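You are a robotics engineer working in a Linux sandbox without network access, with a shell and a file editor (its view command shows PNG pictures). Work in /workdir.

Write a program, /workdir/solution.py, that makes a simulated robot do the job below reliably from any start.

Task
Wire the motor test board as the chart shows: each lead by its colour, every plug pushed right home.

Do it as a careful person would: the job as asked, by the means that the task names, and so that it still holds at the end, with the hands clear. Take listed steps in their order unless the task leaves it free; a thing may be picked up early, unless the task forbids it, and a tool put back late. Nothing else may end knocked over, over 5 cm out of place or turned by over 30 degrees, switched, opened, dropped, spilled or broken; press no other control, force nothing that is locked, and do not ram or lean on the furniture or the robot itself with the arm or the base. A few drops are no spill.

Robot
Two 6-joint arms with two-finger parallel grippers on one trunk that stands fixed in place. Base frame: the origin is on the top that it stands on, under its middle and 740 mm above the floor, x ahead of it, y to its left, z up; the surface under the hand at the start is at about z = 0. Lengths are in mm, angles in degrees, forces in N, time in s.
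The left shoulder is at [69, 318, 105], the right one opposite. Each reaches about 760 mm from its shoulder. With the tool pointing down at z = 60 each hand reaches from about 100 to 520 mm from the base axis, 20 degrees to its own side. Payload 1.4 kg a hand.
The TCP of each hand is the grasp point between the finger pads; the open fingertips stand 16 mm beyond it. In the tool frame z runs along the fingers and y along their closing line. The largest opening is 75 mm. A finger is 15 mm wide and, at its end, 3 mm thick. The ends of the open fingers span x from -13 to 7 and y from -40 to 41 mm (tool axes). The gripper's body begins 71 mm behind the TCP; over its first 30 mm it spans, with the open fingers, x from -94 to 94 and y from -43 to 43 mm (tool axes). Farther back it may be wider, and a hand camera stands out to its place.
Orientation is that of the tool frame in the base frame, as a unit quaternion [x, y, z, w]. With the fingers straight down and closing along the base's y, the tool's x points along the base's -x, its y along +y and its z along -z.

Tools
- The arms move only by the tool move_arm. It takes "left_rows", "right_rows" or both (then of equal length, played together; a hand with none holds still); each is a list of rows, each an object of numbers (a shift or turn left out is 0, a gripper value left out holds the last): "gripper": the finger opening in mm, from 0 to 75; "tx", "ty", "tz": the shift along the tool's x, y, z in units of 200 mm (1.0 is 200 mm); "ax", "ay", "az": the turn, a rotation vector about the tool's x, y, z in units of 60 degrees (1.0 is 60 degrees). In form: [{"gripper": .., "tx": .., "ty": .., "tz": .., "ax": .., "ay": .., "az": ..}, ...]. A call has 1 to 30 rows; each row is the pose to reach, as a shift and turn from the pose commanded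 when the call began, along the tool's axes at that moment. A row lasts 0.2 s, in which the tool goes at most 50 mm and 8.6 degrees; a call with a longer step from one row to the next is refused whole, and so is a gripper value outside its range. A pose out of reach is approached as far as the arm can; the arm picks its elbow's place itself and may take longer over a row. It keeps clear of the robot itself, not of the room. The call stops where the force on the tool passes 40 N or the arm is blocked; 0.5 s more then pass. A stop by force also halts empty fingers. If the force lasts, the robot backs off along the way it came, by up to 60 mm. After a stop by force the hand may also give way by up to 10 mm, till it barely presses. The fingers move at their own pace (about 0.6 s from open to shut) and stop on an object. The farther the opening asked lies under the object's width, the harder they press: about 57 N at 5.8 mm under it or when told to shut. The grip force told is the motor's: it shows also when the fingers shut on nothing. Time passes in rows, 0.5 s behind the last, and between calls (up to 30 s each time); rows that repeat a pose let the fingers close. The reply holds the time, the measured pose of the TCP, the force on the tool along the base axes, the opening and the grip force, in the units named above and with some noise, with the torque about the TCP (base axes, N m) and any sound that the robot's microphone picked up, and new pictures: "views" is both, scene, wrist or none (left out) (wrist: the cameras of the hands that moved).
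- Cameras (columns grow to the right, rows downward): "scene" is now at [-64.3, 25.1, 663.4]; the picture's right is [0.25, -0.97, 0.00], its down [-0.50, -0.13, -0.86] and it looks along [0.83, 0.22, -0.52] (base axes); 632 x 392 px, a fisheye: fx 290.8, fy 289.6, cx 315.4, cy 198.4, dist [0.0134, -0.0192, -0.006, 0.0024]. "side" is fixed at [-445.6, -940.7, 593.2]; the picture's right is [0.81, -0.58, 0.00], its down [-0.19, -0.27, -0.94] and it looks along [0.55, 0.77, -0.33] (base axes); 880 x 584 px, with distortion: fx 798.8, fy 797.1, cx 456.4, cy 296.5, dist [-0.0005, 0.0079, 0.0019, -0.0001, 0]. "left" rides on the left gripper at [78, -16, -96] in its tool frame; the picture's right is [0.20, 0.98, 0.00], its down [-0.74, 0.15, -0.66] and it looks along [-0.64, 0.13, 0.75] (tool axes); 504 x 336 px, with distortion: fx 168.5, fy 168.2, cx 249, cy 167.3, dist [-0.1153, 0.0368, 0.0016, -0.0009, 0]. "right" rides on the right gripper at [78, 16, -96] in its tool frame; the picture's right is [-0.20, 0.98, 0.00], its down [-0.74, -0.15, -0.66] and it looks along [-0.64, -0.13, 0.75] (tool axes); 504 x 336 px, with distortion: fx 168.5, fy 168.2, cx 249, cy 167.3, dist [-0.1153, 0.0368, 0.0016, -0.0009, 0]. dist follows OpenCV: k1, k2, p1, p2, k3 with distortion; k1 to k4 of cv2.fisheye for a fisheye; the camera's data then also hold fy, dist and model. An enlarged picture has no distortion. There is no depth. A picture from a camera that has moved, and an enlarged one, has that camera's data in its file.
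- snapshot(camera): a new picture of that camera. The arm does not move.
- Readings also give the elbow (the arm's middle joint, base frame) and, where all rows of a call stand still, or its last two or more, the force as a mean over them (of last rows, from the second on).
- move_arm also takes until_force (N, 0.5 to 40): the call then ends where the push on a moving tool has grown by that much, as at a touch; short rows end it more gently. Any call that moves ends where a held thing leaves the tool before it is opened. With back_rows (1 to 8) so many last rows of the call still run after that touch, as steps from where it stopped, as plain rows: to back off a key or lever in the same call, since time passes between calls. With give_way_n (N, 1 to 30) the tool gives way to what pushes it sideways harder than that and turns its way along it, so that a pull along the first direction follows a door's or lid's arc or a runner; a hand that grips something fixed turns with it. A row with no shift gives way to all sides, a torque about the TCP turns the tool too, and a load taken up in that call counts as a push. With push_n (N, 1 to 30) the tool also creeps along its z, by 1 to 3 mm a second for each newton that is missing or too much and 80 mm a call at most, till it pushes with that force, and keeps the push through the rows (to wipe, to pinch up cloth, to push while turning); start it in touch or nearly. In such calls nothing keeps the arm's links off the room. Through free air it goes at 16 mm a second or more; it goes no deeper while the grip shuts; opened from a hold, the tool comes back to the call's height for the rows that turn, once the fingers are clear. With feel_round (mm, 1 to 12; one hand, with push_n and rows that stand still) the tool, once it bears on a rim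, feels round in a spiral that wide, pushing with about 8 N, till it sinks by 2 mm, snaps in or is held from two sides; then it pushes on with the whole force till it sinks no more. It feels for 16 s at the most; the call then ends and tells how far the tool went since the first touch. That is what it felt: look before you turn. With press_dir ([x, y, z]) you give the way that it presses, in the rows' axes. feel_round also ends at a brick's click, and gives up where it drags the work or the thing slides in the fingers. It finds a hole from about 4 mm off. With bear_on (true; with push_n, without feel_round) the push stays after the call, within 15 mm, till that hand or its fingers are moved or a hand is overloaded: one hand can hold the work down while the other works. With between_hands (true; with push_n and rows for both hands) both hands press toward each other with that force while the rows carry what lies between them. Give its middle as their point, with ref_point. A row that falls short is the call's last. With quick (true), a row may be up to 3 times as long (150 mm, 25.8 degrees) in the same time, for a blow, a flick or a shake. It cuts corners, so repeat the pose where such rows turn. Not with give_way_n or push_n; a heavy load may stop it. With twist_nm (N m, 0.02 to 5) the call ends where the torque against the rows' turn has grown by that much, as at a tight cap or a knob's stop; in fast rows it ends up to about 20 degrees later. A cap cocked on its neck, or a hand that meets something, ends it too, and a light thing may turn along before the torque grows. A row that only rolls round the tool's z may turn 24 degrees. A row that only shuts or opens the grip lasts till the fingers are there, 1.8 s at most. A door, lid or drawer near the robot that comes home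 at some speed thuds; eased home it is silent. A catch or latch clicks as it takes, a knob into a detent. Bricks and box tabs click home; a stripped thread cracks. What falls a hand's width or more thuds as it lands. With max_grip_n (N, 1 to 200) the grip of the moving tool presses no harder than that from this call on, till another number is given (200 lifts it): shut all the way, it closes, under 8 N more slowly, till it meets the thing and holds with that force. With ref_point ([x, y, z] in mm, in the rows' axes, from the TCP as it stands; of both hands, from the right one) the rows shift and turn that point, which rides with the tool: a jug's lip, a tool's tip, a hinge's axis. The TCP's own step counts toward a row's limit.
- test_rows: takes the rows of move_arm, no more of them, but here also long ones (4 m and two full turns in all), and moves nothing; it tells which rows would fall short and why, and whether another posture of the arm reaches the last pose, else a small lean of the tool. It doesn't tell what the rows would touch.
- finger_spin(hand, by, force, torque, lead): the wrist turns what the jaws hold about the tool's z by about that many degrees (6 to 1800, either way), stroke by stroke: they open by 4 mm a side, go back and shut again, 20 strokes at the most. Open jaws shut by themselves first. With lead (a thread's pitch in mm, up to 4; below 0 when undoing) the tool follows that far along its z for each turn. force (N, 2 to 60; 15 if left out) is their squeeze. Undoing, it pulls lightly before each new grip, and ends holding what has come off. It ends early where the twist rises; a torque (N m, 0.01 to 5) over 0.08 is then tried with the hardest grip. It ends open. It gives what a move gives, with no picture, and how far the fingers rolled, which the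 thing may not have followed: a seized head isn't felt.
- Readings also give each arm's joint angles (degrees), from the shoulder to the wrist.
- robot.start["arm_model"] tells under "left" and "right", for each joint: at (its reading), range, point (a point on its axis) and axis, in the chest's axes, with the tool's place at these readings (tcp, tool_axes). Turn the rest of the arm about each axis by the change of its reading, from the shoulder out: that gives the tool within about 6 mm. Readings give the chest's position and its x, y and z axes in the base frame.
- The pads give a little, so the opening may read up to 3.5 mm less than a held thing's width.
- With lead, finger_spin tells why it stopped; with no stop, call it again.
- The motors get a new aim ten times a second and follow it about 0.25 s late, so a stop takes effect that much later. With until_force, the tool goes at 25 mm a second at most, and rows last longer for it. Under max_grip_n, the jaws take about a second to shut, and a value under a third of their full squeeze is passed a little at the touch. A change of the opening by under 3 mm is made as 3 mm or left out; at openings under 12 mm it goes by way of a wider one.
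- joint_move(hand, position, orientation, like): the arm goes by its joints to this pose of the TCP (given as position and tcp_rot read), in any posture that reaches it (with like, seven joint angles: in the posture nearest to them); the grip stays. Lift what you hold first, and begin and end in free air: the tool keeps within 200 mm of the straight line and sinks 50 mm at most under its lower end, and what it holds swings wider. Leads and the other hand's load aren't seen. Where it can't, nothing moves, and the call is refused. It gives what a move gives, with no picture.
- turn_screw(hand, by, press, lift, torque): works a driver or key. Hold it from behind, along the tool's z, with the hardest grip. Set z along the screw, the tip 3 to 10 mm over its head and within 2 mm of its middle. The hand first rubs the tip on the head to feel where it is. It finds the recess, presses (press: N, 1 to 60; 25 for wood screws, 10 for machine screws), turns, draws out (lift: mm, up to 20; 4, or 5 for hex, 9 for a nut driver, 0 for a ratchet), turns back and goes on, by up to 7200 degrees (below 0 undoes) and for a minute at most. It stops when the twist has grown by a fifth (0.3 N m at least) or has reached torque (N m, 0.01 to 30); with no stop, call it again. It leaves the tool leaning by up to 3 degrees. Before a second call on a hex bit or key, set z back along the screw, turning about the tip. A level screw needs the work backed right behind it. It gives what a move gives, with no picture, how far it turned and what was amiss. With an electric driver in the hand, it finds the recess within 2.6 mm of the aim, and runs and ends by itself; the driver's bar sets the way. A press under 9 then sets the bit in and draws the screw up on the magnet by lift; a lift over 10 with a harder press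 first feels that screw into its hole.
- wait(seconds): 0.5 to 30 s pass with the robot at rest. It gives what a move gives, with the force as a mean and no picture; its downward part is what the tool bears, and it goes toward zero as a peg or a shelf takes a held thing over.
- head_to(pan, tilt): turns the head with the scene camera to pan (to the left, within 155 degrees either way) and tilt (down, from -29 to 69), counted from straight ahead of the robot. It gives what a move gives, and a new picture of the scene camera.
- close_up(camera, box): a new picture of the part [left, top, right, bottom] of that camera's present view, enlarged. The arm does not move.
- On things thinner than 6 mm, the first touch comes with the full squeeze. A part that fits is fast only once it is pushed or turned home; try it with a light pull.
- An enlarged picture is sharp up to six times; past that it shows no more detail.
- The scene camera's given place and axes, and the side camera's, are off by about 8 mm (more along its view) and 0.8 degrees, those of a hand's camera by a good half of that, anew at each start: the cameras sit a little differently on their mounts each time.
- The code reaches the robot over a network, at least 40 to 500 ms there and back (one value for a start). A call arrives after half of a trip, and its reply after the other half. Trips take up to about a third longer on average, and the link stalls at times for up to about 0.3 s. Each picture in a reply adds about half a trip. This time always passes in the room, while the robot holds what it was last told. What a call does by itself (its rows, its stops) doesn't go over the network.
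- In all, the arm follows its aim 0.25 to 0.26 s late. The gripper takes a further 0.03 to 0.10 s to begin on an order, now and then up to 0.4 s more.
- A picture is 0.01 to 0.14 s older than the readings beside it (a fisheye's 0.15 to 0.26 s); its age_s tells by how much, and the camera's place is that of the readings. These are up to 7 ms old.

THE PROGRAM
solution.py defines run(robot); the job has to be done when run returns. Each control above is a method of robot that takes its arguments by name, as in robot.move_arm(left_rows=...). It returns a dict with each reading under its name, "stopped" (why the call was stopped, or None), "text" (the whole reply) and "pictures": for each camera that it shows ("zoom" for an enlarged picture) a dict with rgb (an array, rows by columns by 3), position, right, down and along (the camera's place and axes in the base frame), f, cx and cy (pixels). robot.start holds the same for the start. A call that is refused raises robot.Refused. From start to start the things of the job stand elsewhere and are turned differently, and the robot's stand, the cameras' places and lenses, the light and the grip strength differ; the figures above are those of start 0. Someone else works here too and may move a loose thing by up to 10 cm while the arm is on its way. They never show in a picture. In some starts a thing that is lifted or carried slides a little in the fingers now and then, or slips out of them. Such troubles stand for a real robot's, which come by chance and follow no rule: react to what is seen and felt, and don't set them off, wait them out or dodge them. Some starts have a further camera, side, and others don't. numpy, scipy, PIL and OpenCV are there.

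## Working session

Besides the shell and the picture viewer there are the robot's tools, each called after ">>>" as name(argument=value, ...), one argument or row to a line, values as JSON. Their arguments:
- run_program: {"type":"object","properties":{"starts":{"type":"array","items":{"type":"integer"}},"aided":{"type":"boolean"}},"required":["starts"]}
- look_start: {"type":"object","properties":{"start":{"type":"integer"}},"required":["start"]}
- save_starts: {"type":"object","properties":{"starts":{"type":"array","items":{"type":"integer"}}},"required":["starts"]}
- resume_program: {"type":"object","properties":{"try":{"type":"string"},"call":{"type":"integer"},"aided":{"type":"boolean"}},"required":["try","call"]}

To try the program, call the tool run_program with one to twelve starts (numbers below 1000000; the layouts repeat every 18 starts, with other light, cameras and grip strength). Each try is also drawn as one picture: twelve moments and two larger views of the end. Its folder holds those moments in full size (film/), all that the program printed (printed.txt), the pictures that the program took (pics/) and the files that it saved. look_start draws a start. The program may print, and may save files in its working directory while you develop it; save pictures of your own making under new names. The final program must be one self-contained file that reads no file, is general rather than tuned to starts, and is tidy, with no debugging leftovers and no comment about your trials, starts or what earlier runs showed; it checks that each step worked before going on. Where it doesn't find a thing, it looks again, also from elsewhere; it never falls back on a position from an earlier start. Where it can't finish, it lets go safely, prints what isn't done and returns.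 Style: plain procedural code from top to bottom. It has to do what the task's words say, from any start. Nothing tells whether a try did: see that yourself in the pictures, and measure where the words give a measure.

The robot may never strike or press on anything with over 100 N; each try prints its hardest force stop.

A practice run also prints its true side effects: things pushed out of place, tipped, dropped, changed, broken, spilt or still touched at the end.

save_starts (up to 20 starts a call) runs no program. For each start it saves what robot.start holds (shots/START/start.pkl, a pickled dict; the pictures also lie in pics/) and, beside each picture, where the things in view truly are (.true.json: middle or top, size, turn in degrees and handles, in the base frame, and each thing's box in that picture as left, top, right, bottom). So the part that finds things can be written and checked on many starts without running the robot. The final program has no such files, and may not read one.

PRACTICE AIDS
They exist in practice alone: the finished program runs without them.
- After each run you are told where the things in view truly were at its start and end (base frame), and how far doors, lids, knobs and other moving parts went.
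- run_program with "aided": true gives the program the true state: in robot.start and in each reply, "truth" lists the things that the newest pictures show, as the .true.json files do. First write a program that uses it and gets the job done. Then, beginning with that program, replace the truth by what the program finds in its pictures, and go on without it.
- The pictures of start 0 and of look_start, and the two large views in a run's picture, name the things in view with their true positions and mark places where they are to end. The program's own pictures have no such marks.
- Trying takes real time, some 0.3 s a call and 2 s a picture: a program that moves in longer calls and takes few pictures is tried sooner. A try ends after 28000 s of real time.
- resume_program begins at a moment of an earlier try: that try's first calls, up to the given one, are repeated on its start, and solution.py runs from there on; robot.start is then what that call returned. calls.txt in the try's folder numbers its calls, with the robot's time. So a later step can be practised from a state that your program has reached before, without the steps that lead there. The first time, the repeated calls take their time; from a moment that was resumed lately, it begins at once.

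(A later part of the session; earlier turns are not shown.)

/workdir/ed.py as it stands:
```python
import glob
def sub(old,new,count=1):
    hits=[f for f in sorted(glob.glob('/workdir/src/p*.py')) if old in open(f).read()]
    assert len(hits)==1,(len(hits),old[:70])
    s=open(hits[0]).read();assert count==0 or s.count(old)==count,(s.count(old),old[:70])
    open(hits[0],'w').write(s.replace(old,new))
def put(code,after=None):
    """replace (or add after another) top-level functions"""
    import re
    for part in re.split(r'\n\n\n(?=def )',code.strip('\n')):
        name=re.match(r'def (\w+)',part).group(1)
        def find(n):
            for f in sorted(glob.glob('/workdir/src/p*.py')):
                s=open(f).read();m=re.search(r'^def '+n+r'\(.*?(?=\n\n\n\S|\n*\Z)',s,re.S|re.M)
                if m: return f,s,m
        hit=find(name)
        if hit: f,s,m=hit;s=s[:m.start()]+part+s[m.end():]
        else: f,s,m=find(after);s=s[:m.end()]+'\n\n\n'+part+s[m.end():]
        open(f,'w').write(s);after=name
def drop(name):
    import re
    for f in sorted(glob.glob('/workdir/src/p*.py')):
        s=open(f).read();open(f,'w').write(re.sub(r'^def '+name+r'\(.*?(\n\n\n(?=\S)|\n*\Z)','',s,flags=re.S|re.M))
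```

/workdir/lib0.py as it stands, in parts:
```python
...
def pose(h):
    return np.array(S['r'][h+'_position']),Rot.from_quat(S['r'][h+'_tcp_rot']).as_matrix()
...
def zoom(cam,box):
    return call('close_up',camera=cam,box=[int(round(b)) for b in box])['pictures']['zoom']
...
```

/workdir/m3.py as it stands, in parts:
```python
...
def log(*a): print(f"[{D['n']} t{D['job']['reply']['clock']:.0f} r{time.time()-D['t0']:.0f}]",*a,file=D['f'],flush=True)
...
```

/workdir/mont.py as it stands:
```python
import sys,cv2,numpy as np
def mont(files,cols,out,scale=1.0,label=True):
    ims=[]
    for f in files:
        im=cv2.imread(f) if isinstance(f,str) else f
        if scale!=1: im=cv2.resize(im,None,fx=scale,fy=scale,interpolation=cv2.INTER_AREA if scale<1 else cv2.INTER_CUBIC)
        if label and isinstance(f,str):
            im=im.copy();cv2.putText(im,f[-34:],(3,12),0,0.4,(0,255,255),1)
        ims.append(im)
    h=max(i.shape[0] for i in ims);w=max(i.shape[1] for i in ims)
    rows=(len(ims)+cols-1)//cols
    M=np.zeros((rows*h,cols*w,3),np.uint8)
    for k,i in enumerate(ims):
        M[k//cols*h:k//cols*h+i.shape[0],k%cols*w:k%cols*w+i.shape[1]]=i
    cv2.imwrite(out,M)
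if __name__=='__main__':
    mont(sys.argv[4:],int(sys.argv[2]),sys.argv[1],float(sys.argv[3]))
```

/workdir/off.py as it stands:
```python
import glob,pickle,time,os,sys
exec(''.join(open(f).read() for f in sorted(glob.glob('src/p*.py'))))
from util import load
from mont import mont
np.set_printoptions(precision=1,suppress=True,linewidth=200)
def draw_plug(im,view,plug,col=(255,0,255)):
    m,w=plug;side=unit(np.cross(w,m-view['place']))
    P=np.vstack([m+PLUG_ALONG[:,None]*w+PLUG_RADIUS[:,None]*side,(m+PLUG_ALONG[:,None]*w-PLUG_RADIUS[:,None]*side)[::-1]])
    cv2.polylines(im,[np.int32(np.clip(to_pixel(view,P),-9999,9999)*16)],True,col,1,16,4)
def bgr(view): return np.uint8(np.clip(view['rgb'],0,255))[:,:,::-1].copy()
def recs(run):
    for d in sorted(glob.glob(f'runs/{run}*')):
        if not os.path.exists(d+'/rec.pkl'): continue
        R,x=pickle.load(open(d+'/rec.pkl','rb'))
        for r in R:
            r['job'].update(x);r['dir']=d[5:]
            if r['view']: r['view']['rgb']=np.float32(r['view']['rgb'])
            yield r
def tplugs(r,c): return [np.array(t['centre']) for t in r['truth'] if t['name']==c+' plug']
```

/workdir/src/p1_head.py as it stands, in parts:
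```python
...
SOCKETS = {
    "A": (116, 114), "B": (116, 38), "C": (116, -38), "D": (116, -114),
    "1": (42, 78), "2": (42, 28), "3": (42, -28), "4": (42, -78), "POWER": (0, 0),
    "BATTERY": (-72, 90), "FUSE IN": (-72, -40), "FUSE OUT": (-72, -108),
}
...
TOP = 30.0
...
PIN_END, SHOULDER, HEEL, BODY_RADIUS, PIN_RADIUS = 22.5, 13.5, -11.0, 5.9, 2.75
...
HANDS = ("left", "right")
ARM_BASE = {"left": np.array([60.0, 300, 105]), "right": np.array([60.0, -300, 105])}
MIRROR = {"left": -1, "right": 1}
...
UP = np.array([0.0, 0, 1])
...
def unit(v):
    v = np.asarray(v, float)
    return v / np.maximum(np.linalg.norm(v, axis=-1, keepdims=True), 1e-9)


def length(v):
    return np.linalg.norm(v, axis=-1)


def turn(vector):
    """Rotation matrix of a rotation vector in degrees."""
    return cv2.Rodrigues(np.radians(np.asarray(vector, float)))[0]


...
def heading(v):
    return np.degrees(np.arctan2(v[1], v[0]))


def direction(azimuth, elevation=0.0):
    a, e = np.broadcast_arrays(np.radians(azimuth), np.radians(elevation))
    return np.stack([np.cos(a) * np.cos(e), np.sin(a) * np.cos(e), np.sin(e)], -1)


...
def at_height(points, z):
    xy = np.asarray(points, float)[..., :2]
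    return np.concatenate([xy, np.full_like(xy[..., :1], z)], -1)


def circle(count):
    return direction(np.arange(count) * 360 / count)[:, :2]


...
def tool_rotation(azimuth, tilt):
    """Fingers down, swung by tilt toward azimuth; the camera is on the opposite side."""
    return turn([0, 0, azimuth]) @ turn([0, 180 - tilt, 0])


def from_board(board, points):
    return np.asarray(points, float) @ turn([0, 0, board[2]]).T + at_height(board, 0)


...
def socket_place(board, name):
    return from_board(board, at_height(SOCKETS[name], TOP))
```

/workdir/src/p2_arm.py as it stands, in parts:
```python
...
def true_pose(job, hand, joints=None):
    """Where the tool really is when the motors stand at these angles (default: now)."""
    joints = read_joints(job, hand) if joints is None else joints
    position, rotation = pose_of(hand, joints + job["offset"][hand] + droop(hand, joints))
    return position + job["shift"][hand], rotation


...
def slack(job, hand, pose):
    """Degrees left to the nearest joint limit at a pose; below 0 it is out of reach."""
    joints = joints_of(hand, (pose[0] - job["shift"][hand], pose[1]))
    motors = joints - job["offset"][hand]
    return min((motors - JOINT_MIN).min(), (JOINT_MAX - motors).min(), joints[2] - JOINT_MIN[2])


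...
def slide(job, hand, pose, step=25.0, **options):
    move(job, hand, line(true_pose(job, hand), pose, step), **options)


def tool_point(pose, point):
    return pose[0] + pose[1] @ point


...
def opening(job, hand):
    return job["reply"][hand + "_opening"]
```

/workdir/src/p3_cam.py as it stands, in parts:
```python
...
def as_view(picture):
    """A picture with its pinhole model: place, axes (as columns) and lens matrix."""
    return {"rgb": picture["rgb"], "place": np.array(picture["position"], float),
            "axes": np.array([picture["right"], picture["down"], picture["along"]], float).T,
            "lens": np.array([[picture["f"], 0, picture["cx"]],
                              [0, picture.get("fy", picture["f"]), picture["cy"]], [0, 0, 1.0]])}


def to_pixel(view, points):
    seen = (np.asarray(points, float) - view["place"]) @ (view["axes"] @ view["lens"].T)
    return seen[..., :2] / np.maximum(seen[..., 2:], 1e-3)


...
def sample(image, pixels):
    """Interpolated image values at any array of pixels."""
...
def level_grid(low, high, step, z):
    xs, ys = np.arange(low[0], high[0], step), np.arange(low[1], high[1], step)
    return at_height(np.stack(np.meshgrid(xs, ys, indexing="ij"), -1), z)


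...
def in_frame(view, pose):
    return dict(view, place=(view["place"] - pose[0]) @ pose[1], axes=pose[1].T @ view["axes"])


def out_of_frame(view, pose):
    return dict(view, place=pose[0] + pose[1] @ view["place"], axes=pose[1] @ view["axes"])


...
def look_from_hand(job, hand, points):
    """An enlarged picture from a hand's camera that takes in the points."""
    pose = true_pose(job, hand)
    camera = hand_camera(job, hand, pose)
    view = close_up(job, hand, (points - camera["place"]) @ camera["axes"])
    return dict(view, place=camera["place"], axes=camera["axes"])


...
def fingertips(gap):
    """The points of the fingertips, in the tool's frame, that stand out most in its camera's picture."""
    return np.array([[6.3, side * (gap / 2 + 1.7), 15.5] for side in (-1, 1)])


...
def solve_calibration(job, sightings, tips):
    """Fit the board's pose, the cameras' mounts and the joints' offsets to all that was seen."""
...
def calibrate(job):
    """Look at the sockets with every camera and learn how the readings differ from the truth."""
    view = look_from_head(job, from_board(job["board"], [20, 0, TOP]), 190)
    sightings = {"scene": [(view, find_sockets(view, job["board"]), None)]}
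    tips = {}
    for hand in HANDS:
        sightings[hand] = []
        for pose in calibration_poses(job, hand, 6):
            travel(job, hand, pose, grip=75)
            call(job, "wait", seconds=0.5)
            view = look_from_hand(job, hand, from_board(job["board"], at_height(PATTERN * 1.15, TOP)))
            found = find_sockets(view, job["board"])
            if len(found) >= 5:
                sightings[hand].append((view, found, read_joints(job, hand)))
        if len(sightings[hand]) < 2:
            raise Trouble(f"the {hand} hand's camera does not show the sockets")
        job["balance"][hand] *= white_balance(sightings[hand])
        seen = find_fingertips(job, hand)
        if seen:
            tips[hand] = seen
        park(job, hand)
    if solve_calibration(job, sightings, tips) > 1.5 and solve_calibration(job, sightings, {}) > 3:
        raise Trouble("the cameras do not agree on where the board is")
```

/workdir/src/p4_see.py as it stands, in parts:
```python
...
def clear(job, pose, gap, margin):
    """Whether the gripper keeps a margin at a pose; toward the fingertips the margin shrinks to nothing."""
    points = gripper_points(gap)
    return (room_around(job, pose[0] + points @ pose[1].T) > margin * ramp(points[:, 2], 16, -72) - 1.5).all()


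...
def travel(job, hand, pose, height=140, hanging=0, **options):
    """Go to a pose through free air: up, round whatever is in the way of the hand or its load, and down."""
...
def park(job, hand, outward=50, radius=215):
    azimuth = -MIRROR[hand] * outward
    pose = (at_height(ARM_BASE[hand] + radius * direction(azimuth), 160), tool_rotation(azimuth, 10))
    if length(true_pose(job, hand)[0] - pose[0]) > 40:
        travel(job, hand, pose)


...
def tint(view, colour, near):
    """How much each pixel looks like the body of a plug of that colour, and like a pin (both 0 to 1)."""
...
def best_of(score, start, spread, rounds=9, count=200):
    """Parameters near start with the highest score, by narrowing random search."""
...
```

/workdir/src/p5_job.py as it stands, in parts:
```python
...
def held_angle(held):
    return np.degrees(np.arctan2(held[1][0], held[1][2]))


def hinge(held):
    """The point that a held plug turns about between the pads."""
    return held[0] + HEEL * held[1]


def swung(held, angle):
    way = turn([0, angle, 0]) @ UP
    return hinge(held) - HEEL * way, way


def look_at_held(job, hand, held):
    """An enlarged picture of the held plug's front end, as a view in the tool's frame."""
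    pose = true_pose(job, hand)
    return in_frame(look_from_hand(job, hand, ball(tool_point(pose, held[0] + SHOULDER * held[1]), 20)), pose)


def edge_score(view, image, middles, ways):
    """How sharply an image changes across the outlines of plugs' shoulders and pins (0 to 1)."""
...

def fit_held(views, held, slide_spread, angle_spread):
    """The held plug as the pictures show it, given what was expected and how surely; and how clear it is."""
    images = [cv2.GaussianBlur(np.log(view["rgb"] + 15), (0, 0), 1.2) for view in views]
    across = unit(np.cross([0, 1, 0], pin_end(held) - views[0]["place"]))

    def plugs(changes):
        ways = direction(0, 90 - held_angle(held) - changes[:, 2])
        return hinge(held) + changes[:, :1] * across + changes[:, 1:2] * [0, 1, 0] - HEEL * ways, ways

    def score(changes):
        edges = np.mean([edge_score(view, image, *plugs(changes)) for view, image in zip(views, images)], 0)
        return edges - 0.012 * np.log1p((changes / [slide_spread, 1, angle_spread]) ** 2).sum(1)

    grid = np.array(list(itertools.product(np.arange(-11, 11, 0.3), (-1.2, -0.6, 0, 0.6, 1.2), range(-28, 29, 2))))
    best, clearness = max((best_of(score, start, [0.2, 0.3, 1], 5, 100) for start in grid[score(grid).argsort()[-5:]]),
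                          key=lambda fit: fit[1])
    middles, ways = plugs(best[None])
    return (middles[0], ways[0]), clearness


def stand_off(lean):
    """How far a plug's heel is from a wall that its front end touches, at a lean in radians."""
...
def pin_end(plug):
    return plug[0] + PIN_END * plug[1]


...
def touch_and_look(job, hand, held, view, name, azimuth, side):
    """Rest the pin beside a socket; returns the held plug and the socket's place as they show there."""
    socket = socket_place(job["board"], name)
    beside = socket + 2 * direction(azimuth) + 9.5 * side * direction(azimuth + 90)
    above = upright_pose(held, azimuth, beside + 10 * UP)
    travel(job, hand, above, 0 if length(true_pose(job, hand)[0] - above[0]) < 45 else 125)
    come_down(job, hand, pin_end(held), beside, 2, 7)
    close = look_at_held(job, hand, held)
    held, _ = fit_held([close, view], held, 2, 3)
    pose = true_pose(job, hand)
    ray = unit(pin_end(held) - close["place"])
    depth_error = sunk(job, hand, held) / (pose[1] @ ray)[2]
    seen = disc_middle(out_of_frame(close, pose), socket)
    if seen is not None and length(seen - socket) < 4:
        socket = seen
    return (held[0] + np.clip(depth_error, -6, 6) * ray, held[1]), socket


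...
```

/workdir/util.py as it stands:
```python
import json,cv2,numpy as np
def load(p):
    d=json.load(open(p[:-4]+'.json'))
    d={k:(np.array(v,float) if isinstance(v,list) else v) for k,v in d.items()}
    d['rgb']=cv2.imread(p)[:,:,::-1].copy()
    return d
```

```bash
cd /workdir && cat mock.py; cat > t1.py <<'E'
exec(open('off.py').read())
p=load('start0/pics/000_side.png');v=as_view(p);im=bgr(v)
for z in (0,105,200,300,400,500,600,700):
    cv2.polylines(im,[np.int32(to_pixel(v,at_height(60*circle(24),z)))],True,(0,0,255),1)
cv2.imwrite('v/a.png',im)
E
python3 t1.py
```

```text
# kinematic smoke test: python3 mock.py [run prefix]
import sys,io,os
exec(open('off.py').read())
class Mock:
    class Refused(Exception): pass
    def __init__(s,job): s.job=job;s.r=dict(job['reply']);s.start=s.r;s.n=0;s.bad=0
    def rep(s,**k): s.n+=1;return dict(s.r,stopped=None,**{'text':''}|k)
    def put(s,h,p,R):
        s.r[h+'_position']=p;s.r[h+'_tcp_rot']=Rotation.from_matrix(R).as_quat()
    def move_arm(s,left_rows=None,right_rows=None,**k):
        h='left' if left_rows else 'right';rows=left_rows or right_rows;s.r['clock']+=.2*len(rows)+.7
        s.put(h,*pose_of(h,s.job['command'][h]))
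        if 'gripper' in rows[0]: s.r[h+'_opening']=max(10.5,rows[0]['gripper'])
        return s.rep(text='heard: snap')
    def joint_move(s,hand,position,orientation,like): s.put(hand,position,Rotation.from_quat(orientation).as_matrix());return s.rep()
    def wait(s,**k): return s.rep()
    def head_to(s,**k): return s.rep(pictures=s.job['whole'])
    def close_up(s,camera,box): return s.rep(pictures={'zoom':s.job['whole'][camera]})
_find,_fit,_put,_lay,_pick=find_plugs,fit_held,put_down,lay_other_plug,pick
def find_plugs(job,view,c,near,rad):
    _find(job,view,c,near,min(rad,60));return [(p,1) for p in W[c] if length(p[0]-near)<rad+100]
def fit_held(v,held,*a): _fit(v,held,*a);return held,.5
def put_down(job,h,held,c,t):
    _put(job,h,held,c,t);p=job['last seen'][c][0];W[c]=[(p,unit(at_height(true_pose(job,h)[1]@held[1],0)))];out.append(f'put{to_board(job["board"],p)[:2].astype(int)}')
def lay_other_plug(job,h,held,c,s):
    _lay(job,h,held,c,s);p=job['last seen'][c][0];W[c]=[(p,unit(at_height(p-socket_place(job['board'],s[0]),0)))];out.append(f'lay{to_board(job["board"],p)[:2].astype(int)}')
def pick(job,h,c,p):
    held=_pick(job,h,c,p);out.append(f'{h[0]}{held_angle(held):.0f}');return held
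for d in sorted(glob.glob('runs/'+sys.argv[1]+'*')):
    job,_=pickle.load(open(min(glob.glob(d+'/job*.pkl'),key=lambda f:int(f.split('job')[1][:-4])),'rb'))
    job['robot']=Mock(job);job['robot'].start=dict(job['reply'],pictures=job['whole'])
    for k,v in new_job(job['robot']).items(): job.setdefault(k,v)
    import json
    T=sum((json.load(open(f))['things'] for f in glob.glob(f"shots/{int(d.split('start')[1])%18}/pics/*scene.true.json")),[]);W={}
    for c in COLOURS:
        l=[np.array(t['centre']) for t in T if t['name']==c+' lead'][0];P=[np.array(t['centre']) for t in T if t['name']==c+' plug'] or [l+[0,82,3]]
        W[c]=[(p,unit(at_height(np.mean(P,0)-l,0))) for p in P]
    t0=time.time();out=[]
    for c in lead_order(job): out.append('| '+c);wire(job,c)
    print(d[5:],job['board'],len(job['seated']),round(job['reply']['clock']),f'cpu {time.time()-t0:.0f}',*out)
```

View /workdir/v/a.png

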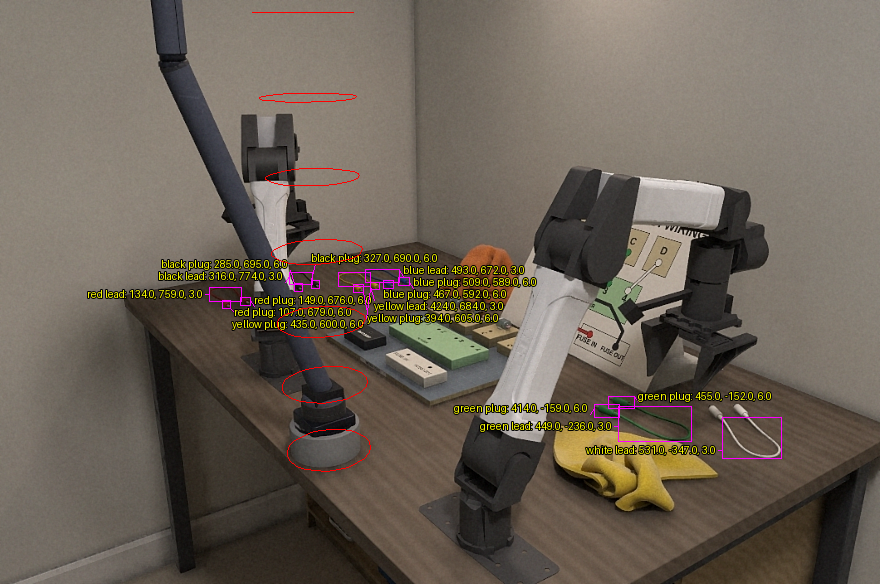

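```bash
cd /workdir && cat theld.py; cat > t1.py <<'E'
exec(open('off.py').read())
import functools
src=open('src/p5_job.py').read()
exec(src.replace('range(-28, 29, 2)','np.arange(-10,130,3)-held_angle(held)').replace('np.arange(-11, 11, 0.3)','np.arange(-14, 14, 0.35)'))
for r in recs('024_start[69]'):
    if r['kind']=='held':
        j=r['job'];h=r['hand'];pose=true_pose(j,h)
        T=[t for t in r['truth'] if t['name']==r['colour']+' plug']
        if not T: continue
        t=min(T,key=lambda t:length(t['centre']-pose[0]))
        tool=np.degrees(np.arccos(-pose[1][2,2]))
        if abs(tool+t['tilt']-held_angle(r['held']))<14: continue
        t0=time.time();f,c=fit_held([r['view']],r['held'],3,10)
        print(r['dir'],r['n'],'exp',round(held_angle(r['held'])),'fit',round(held_angle(f)),'true',round(tool+t['tilt']),round(c,2),hinge(f),round(time.time()-t0,1))
E
OMP_NUM_THREADS=1 python3 t1.py
```

```text
exec(open('off.py').read())
ims=[]
for r in recs(sys.argv[1]):
    if r['kind']!='held' or r['tag']=='picked': continue
    pose=true_pose(r['job'],r['hand']);v=in_frame(r['view'],pose)
    T=sorted((t for t in r['truth'] if t['name']==r['colour']+' plug'),key=lambda t:length(t['centre']-pose[0]))
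    true=T[0].get('tilt',0)+np.degrees(np.arcsin(-pose[1][2,0]));t0=time.time()
    if r['tag']=='at wall': views=[v];h,q=fit_held(views,r['held'],3,3);h0=swung(h,28)
    else:
        views=[v]+(views if r['tag']=='touch' else []);h,q=fit_held(views,h0,2.5,10)
    print(r['dir'],r['colour'],r['tag'],hinge(h),round(held_angle(h),1),'true',round(true,1),round(float(q),2),round(time.time()-t0,2))
    im=bgr(v);draw_plug(im,v,h);ims.append(im[:220,150:400])
mont(ims,6,'v/a.png')
024_start6 107 exp 15 fit 31 true 30 0.49 [-5.  -0.5  8.4] 0.1
024_start6 286 exp 18 fit 95 true 98 0.43 [-8.7  0.4 11.6] 0.1
024_start6 290 exp 18 fit 92 true 98 0.52 [-9.1  0.2 11.4] 0.1
024_start6 324 exp 20 fit 95 true 106 0.35 [-8.3  0.8  5.1] 0.1
024_start6 359 exp 19 fit 19 true 105 0.46 [-1.1 -1.   4.3] 0.1
024_start6 419 exp 96 fit 125 true 65 0.4 [-1.1  0.1 13.6] 0.1
024_start6 436 exp 19 fit 125 true 59 0.39 [-7.4  0.4 10.6] 0.1
024_start6 564 exp 5 fit 24 true 91 0.42 [ 0.5  0.5 15.5] 0.1
024_start6 568 exp 24 fit 104 true 90 0.39 [ 5.8  1.8 17.9] 0.1
024_start6 605 exp 24 fit 128 true 101 0.38 [1.5 2.8 9.5] 0.1
024_start6 642 exp 24 fit 60 true 100 0.46 [5.4 2.8 7.6] 0.1
024_start6 710 exp 74 fit 88 true 91 0.51 [-5.7  1.   7.7] 0.1
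024_start6 723 exp 5 fit 89 true 89 0.43 [-5.6  1.1  7.8] 0.1
024_start6 727 exp 15 fit 81 true 89 0.55 [-6.2  0.3  7.5] 0.1
024_start6 763 exp 14 fit 16 true 95 0.37 [-3.7 -0.2  2.1] 0.1
024_start6 795 exp 15 fit 66 true 100 0.42 [-1.3  1.4 -2.9] 0.1
024_start6 867 exp 10 fit 26 true 25 0.4 [-10.    0.5   5. ] 0.1
024_start9 107 exp 18 fit 33 true 32 0.51 [-6.4 -0.3  6. ] 0.1
024_start9 200 exp 14 fit 31 true 29 0.47 [-7.2 -0.3  5.9] 0.1
024_start9 369 exp 72 fit 53 true 50 0.52 [-4.9  0.1  6.9] 0.1
024_start9 466 exp 74 fit 50 true 47 0.51 [-5.   0.3  8.6] 0.1
```

```bash
cd /workdir && cat > t1.py <<'E'
exec(open('off.py').read())
ims=[]
for r in recs('024_start6'):
    if r['kind']=='held' and (r['n'] in(275,286,419,436,464,478,710,723) or 480<r['n']<566):
        im=bgr(r['view']);cv2.putText(im,f"{r['n']}",(3,20),0,.7,(0,255,255),2);ims.append(im)
mont(ims,4,'v/a.png',.55)
E
OMP_NUM_THREADS=1 python3 t1.py;  awk -F'[[ ]' '$2>478 && $2<566 || $2>690&&$2<724' runs/024_start6/log.txt | grep "held\|pick" | cut -c1-140
```

```text
[496 t731 r958]  picked right [-7.7  0.  10.5] 76 9.9
[507 t750 r983]   held [-1.   0.4 13.5] 74.3 exp 75.9 0.44 9.9 [([67, 34, 54], 50), ([10, 123, 20], 71)]
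[522 t767 r1006]   held [ 7.9  2.4 17.8] 29.8 exp 15.2 0.42 9.9 [([55, 29, 58], 3), ([12, 123, 21], 71)]
[539 t802 r1040]  picked right [-6.9  0.  11.4] 89 10.1
[551 t826 r1070]   held [-6.1 -0.4 11.7] 86.0 exp 89.2 0.52 10.1 [([71, 32, 58], 54), ([0, 123, 20], 75)]
[564 t841 r1088]   held [ 0.6  0.5 15.5] 24.1 exp 5.0 0.42 10.1 [([37, 31, 65], 71), ([-2, 123, 17], 90)]
[698 t1023 r1379]  picked right [-6.6  0.   7.3] 74 10.5
[710 t1046 r1411]   held [-5.9  0.9  7.6] 87.4 exp 74.0 0.49 10.5 [([17, -149, 20], 75), ([76, -28, 58], 71)]
[723 t1060 r1433]   held [-5.4 -0.2  7.9] 15.0 exp 5.0 0.37 10.5 [([17, -149, 20], 75), ([43, -29, 60], 70)]
```

View /workdir/v/a.png

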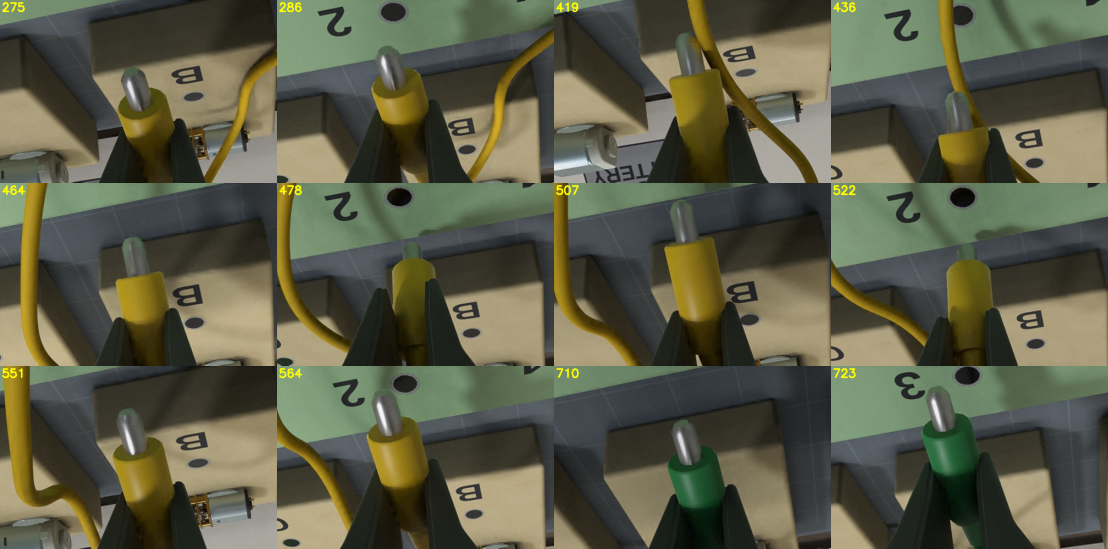

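```bash
cd /workdir && cat > t1.py <<'E'
import pickle,glob,re,collections
C=collections.Counter()
for f in glob.glob('runs/024*/log.pkl'):
    for n,c,t,clock,odd in pickle.load(open(f,'rb')):
        for o in odd: C[c,re.sub(r'[-\d.]+','#',o)[:260]]+=1
for k,v in C.most_common(): print(v,k)
E
python3 t1.py
```

```text
906 ('move_arm', 'stops so far: #, the hardest at # N')
437 ('close_up', '# times; it has an f, cx and cy of its own')
56 ('snapshot', 'taken')
40 ('wait', 'stops so far: #, the hardest at # N')
26 ('head_to', 'stops so far: #, the hardest at # N')
7 ('move_arm', 'heard: snap')
1 ('move_arm', "stopped in row # (left hand): the force on the tool passed its limit at # N (the readings are from after the stop) (hand on the robot's body); the commanded pose is now the measured one")
1 ('move_arm', 'stopped in row # (left hand): the held thing left the tool; the commanded pose is now the measured one')
```

```bash
cd /workdir && cp -r src src_024 && cat > e.py <<'E'
from ed import *
put('''
def tip_pixels(view, gap):
    """Where the two dark, narrow fingertips end in a picture."""
    light = cv2.GaussianBlur(np.log(view["rgb"][..., 1] + 15), (0, 0), 0.7)
    across, ahead = np.meshgrid(np.arange(-22, 22, 0.1), np.arange(-22, 22, 0.1))
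    places, patches, scores = [], [], []
    for tip in fingertips(gap):
        forward = unit(np.cross([0, 1, 0], tip - view["place"]))
        places.append(tip + across[..., None] * [0, 1, 0] + ahead[..., None] * forward * np.sign(forward[2]))
        patches.append(sample(light, to_pixel(view, places[-1])))
        inside, outside = ([np.roll(patches[-1], (-on, -aside), (0, 1)) for aside, on in probes] for probes in (
            ((0, -8), (0, -20), (0, -35)), ((0, 10), (-25, 5), (25, 5), (-42, -15), (42, -15))))
        scores.append(np.sort(outside, 0)[:2].mean(0) - np.max(inside, 0))
    # A camera that sits off its place shifts both tips alike.
    both = sum(ndimage.maximum_filter(score, 31) for score in scores) * (np.hypot(across, ahead) < 18)
    common = np.hypot(across - across.flat[both.argmax()], ahead - ahead.flat[both.argmax()]) < 3
    pixels = []
    for place, patch, score in zip(places, patches, scores):
        row, column = np.unravel_index((score * common).argmax(), score.shape)
        row += np.diff(patch[row - 12:row + 13, column]).argmax() - 12
        steps = np.diff(patch[row - 6, column - 32:column + 33])
        pixels.append(to_pixel(view, place[row, column + (steps[:32].argmin() + steps[32:].argmax() - 31) // 2]))
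    return np.array(pixels)


def find_fingertips(job, hand):
    """Show the fingers against the bright driver block: (view in the tool's frame, opening, pixels of the tips)."""
    middle = from_board(job["board"], [17, 0, TOP])
    azimuth, views = heading(middle - ARM_BASE[hand]), []
    poses = [(middle + 36 * UP - (12 + tilt) * direction(azimuth), tool_rotation(azimuth, tilt))
             for tilt in (0, 10, 20, 30, 38)]
    position, rotation = next((pose for pose in poses if slack(job, hand, pose) > 4), poses[-1])
    travel(job, hand, (position + 15 * UP, rotation), 100, grip=50)
    for aside in (-7, 7):
        slide(job, hand, (position + aside * direction(azimuth + 60), rotation))
        pose = true_pose(job, hand)
        views.append(in_frame(look_from_hand(job, hand, pose[0] + fingertips(105) @ pose[1].T), pose))
    view = dict(views[0], rgb=np.maximum(views[0]["rgb"], views[1]["rgb"]))
    return view, opening(job, hand), tip_pixels(view, opening(job, hand))
''','fingertips')
E
python3 e.py; cat > t1.py <<'E'
exec(open('off.py').read())
import json
ims=[]
for d in sorted(glob.glob('runs/02[1-4]*')):
    fs=sorted(glob.glob(d+'/pics/*zoom.png'))[:24]
    P=[load(f) for f in fs]
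    pairs=[(a,b) for a,b in zip(P,P[1:]) if a['rgb'].shape[1]==504 and abs(a['f']-b['f'])<1e-3 and abs(a['cx']-b['cx'])<1e-3 and 5<length(np.subtract(a['position'],b['position']))<30]
    for hand,(a,b) in zip(HANDS,pairs):
        # rebuild the view in the tool frame from the nominal mount
        s=-MIRROR[hand];place=np.array([78,-16*s,-96.]);ax=np.array([[.2*s,.98,0],[-.74,.15*s,-.66],[-.64,.13*s,.75]]).T
        u,_,vt=np.linalg.svd(ax);ax=u@vt
        v=as_view(a);v['rgb']=np.float32(np.maximum(a['rgb'],b['rgb']));v['place']=place
        mid=unit(unit((fingertips(105)-place)@ax).mean(0));r=np.cross(UP,mid);v['axes']=ax@turn(np.degrees(r)) if abs(a['cx']-252)<3 else ax
        px=tip_pixels(v,50);im=bgr(v)
        for p in px: cv2.circle(im,np.int32(p*16).tolist(),24,(0,0,255),-1,16,4)
        y=int(px[:,1].mean());ims.append(im[max(0,y-60):y+60,60:444])
print(len(ims));mont(ims,4,'v/a.png',.7)
E
OMP_NUM_THREADS=1 python3 t1.py
```

```text
24
```

View /workdir/v/a.png

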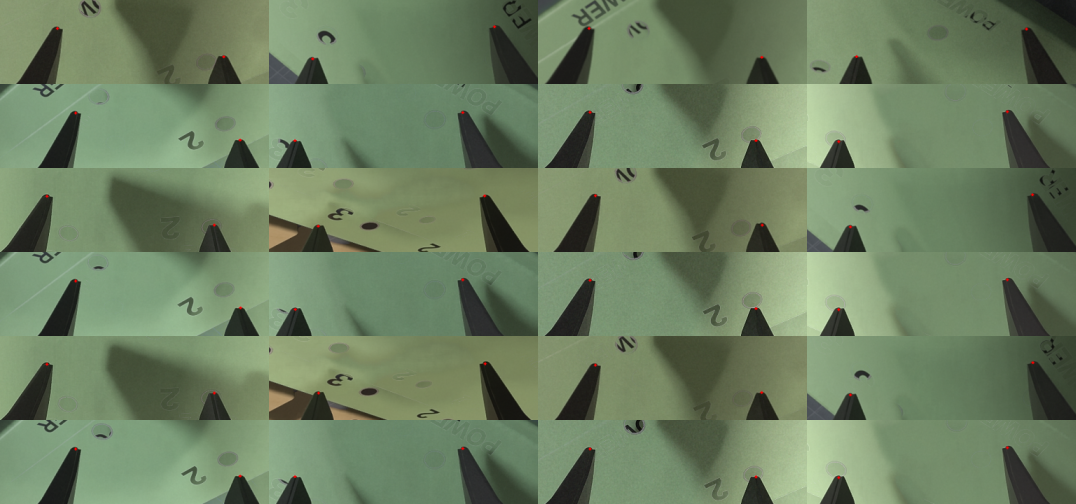

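```bash
cd /workdir && cat > e.py <<'E'
from ed import *
sub('''        seen = find_fingertips(job, hand)
        if seen:
            tips[hand] = seen
        park(job, hand)
    if solve_calibration(job, sightings, tips) > 1.5 and solve_calibration(job, sightings, {}) > 3:
''','''        tips[hand] = find_fingertips(job, hand)
        park(job, hand)
    if solve_calibration(job, sightings, tips) > 1.5:
        solve_calibration(job, sightings, {})
''')
put('''
def socket_near(view, guess):
    """The middle of a socket, even a half hidden one, near a guess in a close picture; and how clear it is."""
    image = cv2.GaussianBlur(np.log(view["rgb"] + 15), (0, 0), 0.9)
    ways = at_height(circle(24), 0)

    def score(shifts):
        rings = at_height(shifts, 0)[:, None, None] + np.array([2.8, 3.6, 4.4])[:, None, None] * ways
        hole, rim, block = np.moveaxis(sample(image, to_pixel(view, guess + rings)), 1, 0)
        steps = np.array([length(hole - rim), length(rim - block)])
        return np.sqrt((steps / (steps + 0.4)).prod(0)).mean(1) - 0.001 * length(shifts) ** 2

    grid = level_grid((-9, -9), (9, 9), 0.3, 0).reshape(-1, 3)[:, :2]
    shift, clearness = best_of(score, grid[score(grid).argmax()], [0.15, 0.15], 3, 50)
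    return guess + at_height(shift, 0), clearness
''','disc_middle')
put('''
def fit_held(views, held, slide_spread, angle_spread):
    """The held plug as the pictures show it, given what was expected and how surely; and how clear it is."""
    images = [cv2.GaussianBlur(np.log(view["rgb"] + 15), (0, 0), 1.2) for view in views]

    def plugs(changes):
        along, across, aside, angle = changes.T[..., None]
        ways = direction(0, 90 - held_angle(held) - angle[:, 0])
        return hinge(held) + (along - HEEL) * ways + across * np.cross([0, 1, 0], ways) + aside * [0, 1, 0], ways

    def score(changes):
        edges = np.mean([edge_score(view, image, *plugs(changes)) for view, image in zip(views, images)], 0)
        return edges - 0.012 * np.log1p((changes / [slide_spread, 1, 1, angle_spread]) ** 2).sum(1)

    angles = np.arange(-15, 130, 3) - held_angle(held)
    grid = np.array(list(itertools.product(np.arange(-16, 16, 0.35), (0,), np.arange(-3, 4) * 0.55, angles)))
    fits = [best_of(score, start, [0.3, 0.5, 0.2, 1.2], 6, 120) for start in grid[score(grid).argsort()[-8:]]]
    best, clearness = max(fits, key=lambda fit: fit[1])
    middles, ways = plugs(best[None])
    return (middles[0], ways[0]), clearness
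''')
E
python3 e.py; cat > t1.py <<'E'
exec(open('off.py').read())
ims=[];last=None
for r in recs('024'):
    if r['kind']=='hand': last=None
    if r['kind']=='held':
        j=r['job'];h=r['hand'];pose=true_pose(j,h);p=tool_point(pose,pin_end(r['held']))
        n=min(SOCKETS,key=lambda n:length(socket_place(j['board'],n)-p));s=socket_place(j['board'],n)
        if length(s-p)<14:
            v=out_of_frame(r['view'],pose);im=bgr(v);s2,c=socket_near(v,s)
            for q in to_pixel(v,s2+5*at_height(circle(12),0)): cv2.circle(im,np.int32(q).tolist(),1,(0,0,255),-1)
            x,y=np.int32(to_pixel(v,s2));im=cv2.getRectSubPix(im,(130,100),(int(x),int(y)))
            cv2.putText(im,f"{c:.2f} {length(s2-s):.1f}",(3,12),0,.45,(0,255,255),1)
            ims.append(im)
        else:
            T=[t for t in r['truth'] if t['name']==r['colour']+' plug']
            t=min(T,key=lambda t:length(t['centre']-pose[0]))
            tool=np.degrees(np.arccos(-pose[1][2,2]))
            exp=r['held'] if last is None else swung(last,held_angle(r['held']))
            f,c=fit_held([r['view']],exp,3,10);last=f
            e=held_angle(f)-tool-t['tilt']
            if abs(e)>5.5 or c<.42: print(r['dir'],r['n'],'exp',round(held_angle(r['held'])),'fit',round(held_angle(f)),'true',round(tool+t['tilt']),round(c,2),hinge(f))
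mont(ims,9,'v/a.png',1)
E
OMP_NUM_THREADS=1 python3 t1.py
```

```text
024_start0 258 exp 78 fit 70 true 58 0.46 [-5.2 -0.6 11.8]
024_start0 272 exp 20 fit 29 true 27 0.41 [-5.4 -0.1 11.4]
024_start0 814 exp 65 fit 68 true 58 0.43 [-5.1 -0.2  8. ]
024_start0 871 exp 22 fit 30 true 29 0.37 [-5.6 -0.2  7.4]
024_start0 996 exp 65 fit 63 true 65 0.36 [-5.9 -0.3  8.8]
024_start0 1048 exp 22 fit 37 true 31 0.41 [-7.2 -0.6  7.6]
024_start0 1066 exp 22 fit 38 true 32 0.39 [-7.4 -0.5  7.7]
024_start0 1111 exp 65 fit 67 true 68 0.39 [-5.5  0.   7.9]
024_start2 282 exp 87 fit 82 true 76 0.49 [-8.3  0.2 12.1]
024_start6 94 exp 84 fit 123 true 84 0.44 [-7.2  0.8  8.7]
024_start6 419 exp 96 fit 126 true 65 0.44 [ 2.9 -2.   2.7]
024_start6 436 exp 19 fit 9 true 59 0.34 [ 2.3 -2.2 -0.9]
024_start6 478 exp 14 fit 28 true 21 0.43 [-9.6  0.7  7.1]
024_start6 522 exp 15 fit 31 true 22 0.42 [ 5.5  1.  23.6]
024_start6 564 exp 5 fit 26 true 91 0.4 [-1.8 -0.  19.4]
024_start6 867 exp 10 fit 26 true 25 0.4 [-9.3  0.7  4. ]
024_start6 912 exp 14 fit 19 true 20 0.35 [-9.2 -0.1  4.4]
024_start9 93 exp 75 fit 67 true 73 0.49 [-5.9 -0.1  6.1]
024_start9 186 exp 65 fit 59 true 66 0.54 [-6.1  0.2  6.5]
024_start9 481 exp 21 fit 29 true 27 0.41 [-5.6  0.2  7.8]
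024_start9 782 exp 70 fit 121 true 70 0.46 [-9.3 -1.4  9. ]
```

View /workdir/v/a.png

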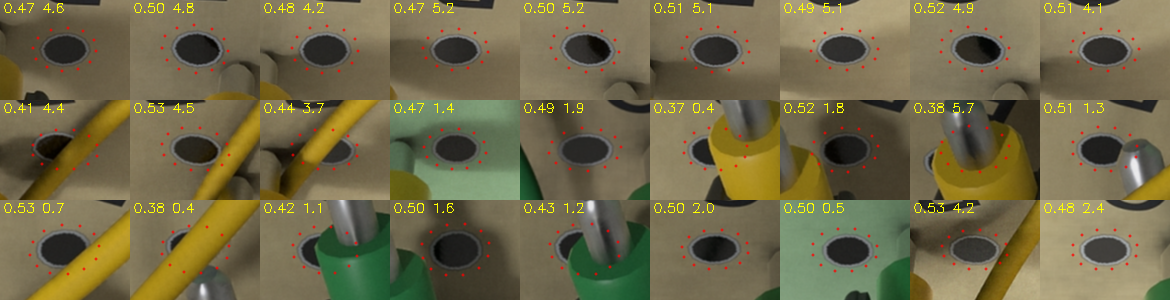

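```bash
cd /workdir && cat > e.py <<'E'
from ed import *
drop('edge_score')
put('''
def front_score(view, image, middles, ways):
    """How well the edges and the tint in an image fit the shoulders and pins of plugs."""
    rays = unit(middles + SHOULDER * ways - view["place"])
    sides = unit(np.cross(ways, rays))[:, None]
    forward = np.cross(rays[:, None], sides)
    away = (ways * rays).sum(-1)[:, None, None]
    squash = np.abs(away) + 0.02
    # A probe lies on a circle round the plug: (along the plug, radius, angle from straight ahead).
    probes = [(SHOULDER - 0.1, BODY_RADIUS - 0.1, angle) for angle in (12, 34, 46, 58)]
    probes += [(11, BODY_RADIUS, 90), (19.5, PIN_RADIUS, 90), (20.7, PIN_RADIUS, 90)]
    probes += [(PIN_END, 1.75, angle) for angle in (5, 18, 32, 45)]
    along, radius, angle = np.array([(a, r, side * b) for a, r, b in probes for side in (-1, 1)]).T[..., None]
    sine, cosine = np.sin(np.radians(angle)), np.cos(np.radians(angle))
    points = middles[:, None] + along * ways[:, None] + radius * (sine * sides + squash * cosine * forward)
    # A pin that points toward the camera hides the middle of the shoulder and shows its own foot.
    points[:, :2] += np.minimum(away, 0) * 8.2 * forward
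    normals = 0.2 * unit(squash * sine * sides + cosine * forward)
    steps = sample(image, to_pixel(view, points - normals)) - sample(image, to_pixel(view, points + normals))
    edges = length(steps[..., :3])
    inside, outside = (sample(image, to_pixel(view, (points + out * normals)[:, :10]))[..., 3] for out in (-3, 3))
    return (edges / (edges + 0.4)).mean(1) + (inside - outside) @ np.r_[0.05, 0.05, [0.015] * 8]
''','look_at_held')
sub('def fit_held(views, held,','def fit_held(views, colour, held,')
sub('''    images = [cv2.GaussianBlur(np.log(view["rgb"] + 15), (0, 0), 1.2) for view in views]
''','''    images = [np.dstack([cv2.GaussianBlur(np.log(view["rgb"] + 15), (0, 0), 1.2), tint(view, colour, held[0])[..., 0]])
              for view in views]
''')
sub('''        edges = np.mean([edge_score(view, image, *plugs(changes)) for view, image in zip(views, images)], 0)
        return edges - 0.012 * np.log1p((changes / [slide_spread, 1, 1, angle_spread]) ** 2).sum(1)
''','''        fits = np.mean([front_score(view, image, *plugs(changes)) for view, image in zip(views, images)], 0)
        return fits - 0.015 * np.log1p((changes / [slide_spread, 1, 1, angle_spread]) ** 2).sum(1)
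''')
sub('np.arange(-15, 130, 3)','np.arange(-9, 112, 3)')
E
python3 e.py; cat > theld.py <<'E'
exec(open('off.py').read())
ims=[];last=None;E=[]
for r in recs(sys.argv[1]):
    if r['kind']=='hand': last=None
    if r['kind']=='held' and (len(sys.argv)<3 or r['colour'] in sys.argv[2:]):
        j=r['job'];h=r['hand'];pose=true_pose(j,h);p=tool_point(pose,pin_end(r['held']))
        if min(length(socket_place(j['board'],n)-p) for n in SOCKETS)<14: continue
        T=[t for t in r['truth'] if t['name']==r['colour']+' plug']
        tilt=min(T,key=lambda t:length(t['centre']-pose[0]))['tilt'] if T else np.nan
        tool=np.degrees(np.arcsin(-pose[1][2,0]))
        exp=r['held'] if last is None else swung(last,held_angle(r['held']))
        f,c=fit_held([r['view']],r['colour'],exp,3,10);last=f
        e=held_angle(f)-tool-tilt;E.append(c)
        if not abs(e)<5.5 or c<.5 or len(sys.argv)>2:
            im=bgr(r['view']);draw_plug(im,r['view'],f);im=im[:260,120:400].copy()
            cv2.putText(im,f"{r['dir'][9:]}/{r['n']} {held_angle(f):.0f}/{tool+tilt:.0f} {c:.2f}",(3,18),0,.65,(0,255,255),2);cv2.putText(im,f"{hinge(f)}",(3,250),0,.65,(0,255,255),2);ims.append(im)
print(len(E),np.percentile(E,[0,10,50,100])*100);mont(ims[:28],7,'v/a.png',.6)
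E
OMP_NUM_THREADS=1 python3 theld.py 024
```

```text
101 [47.3 61.4 69.  80.3]
```

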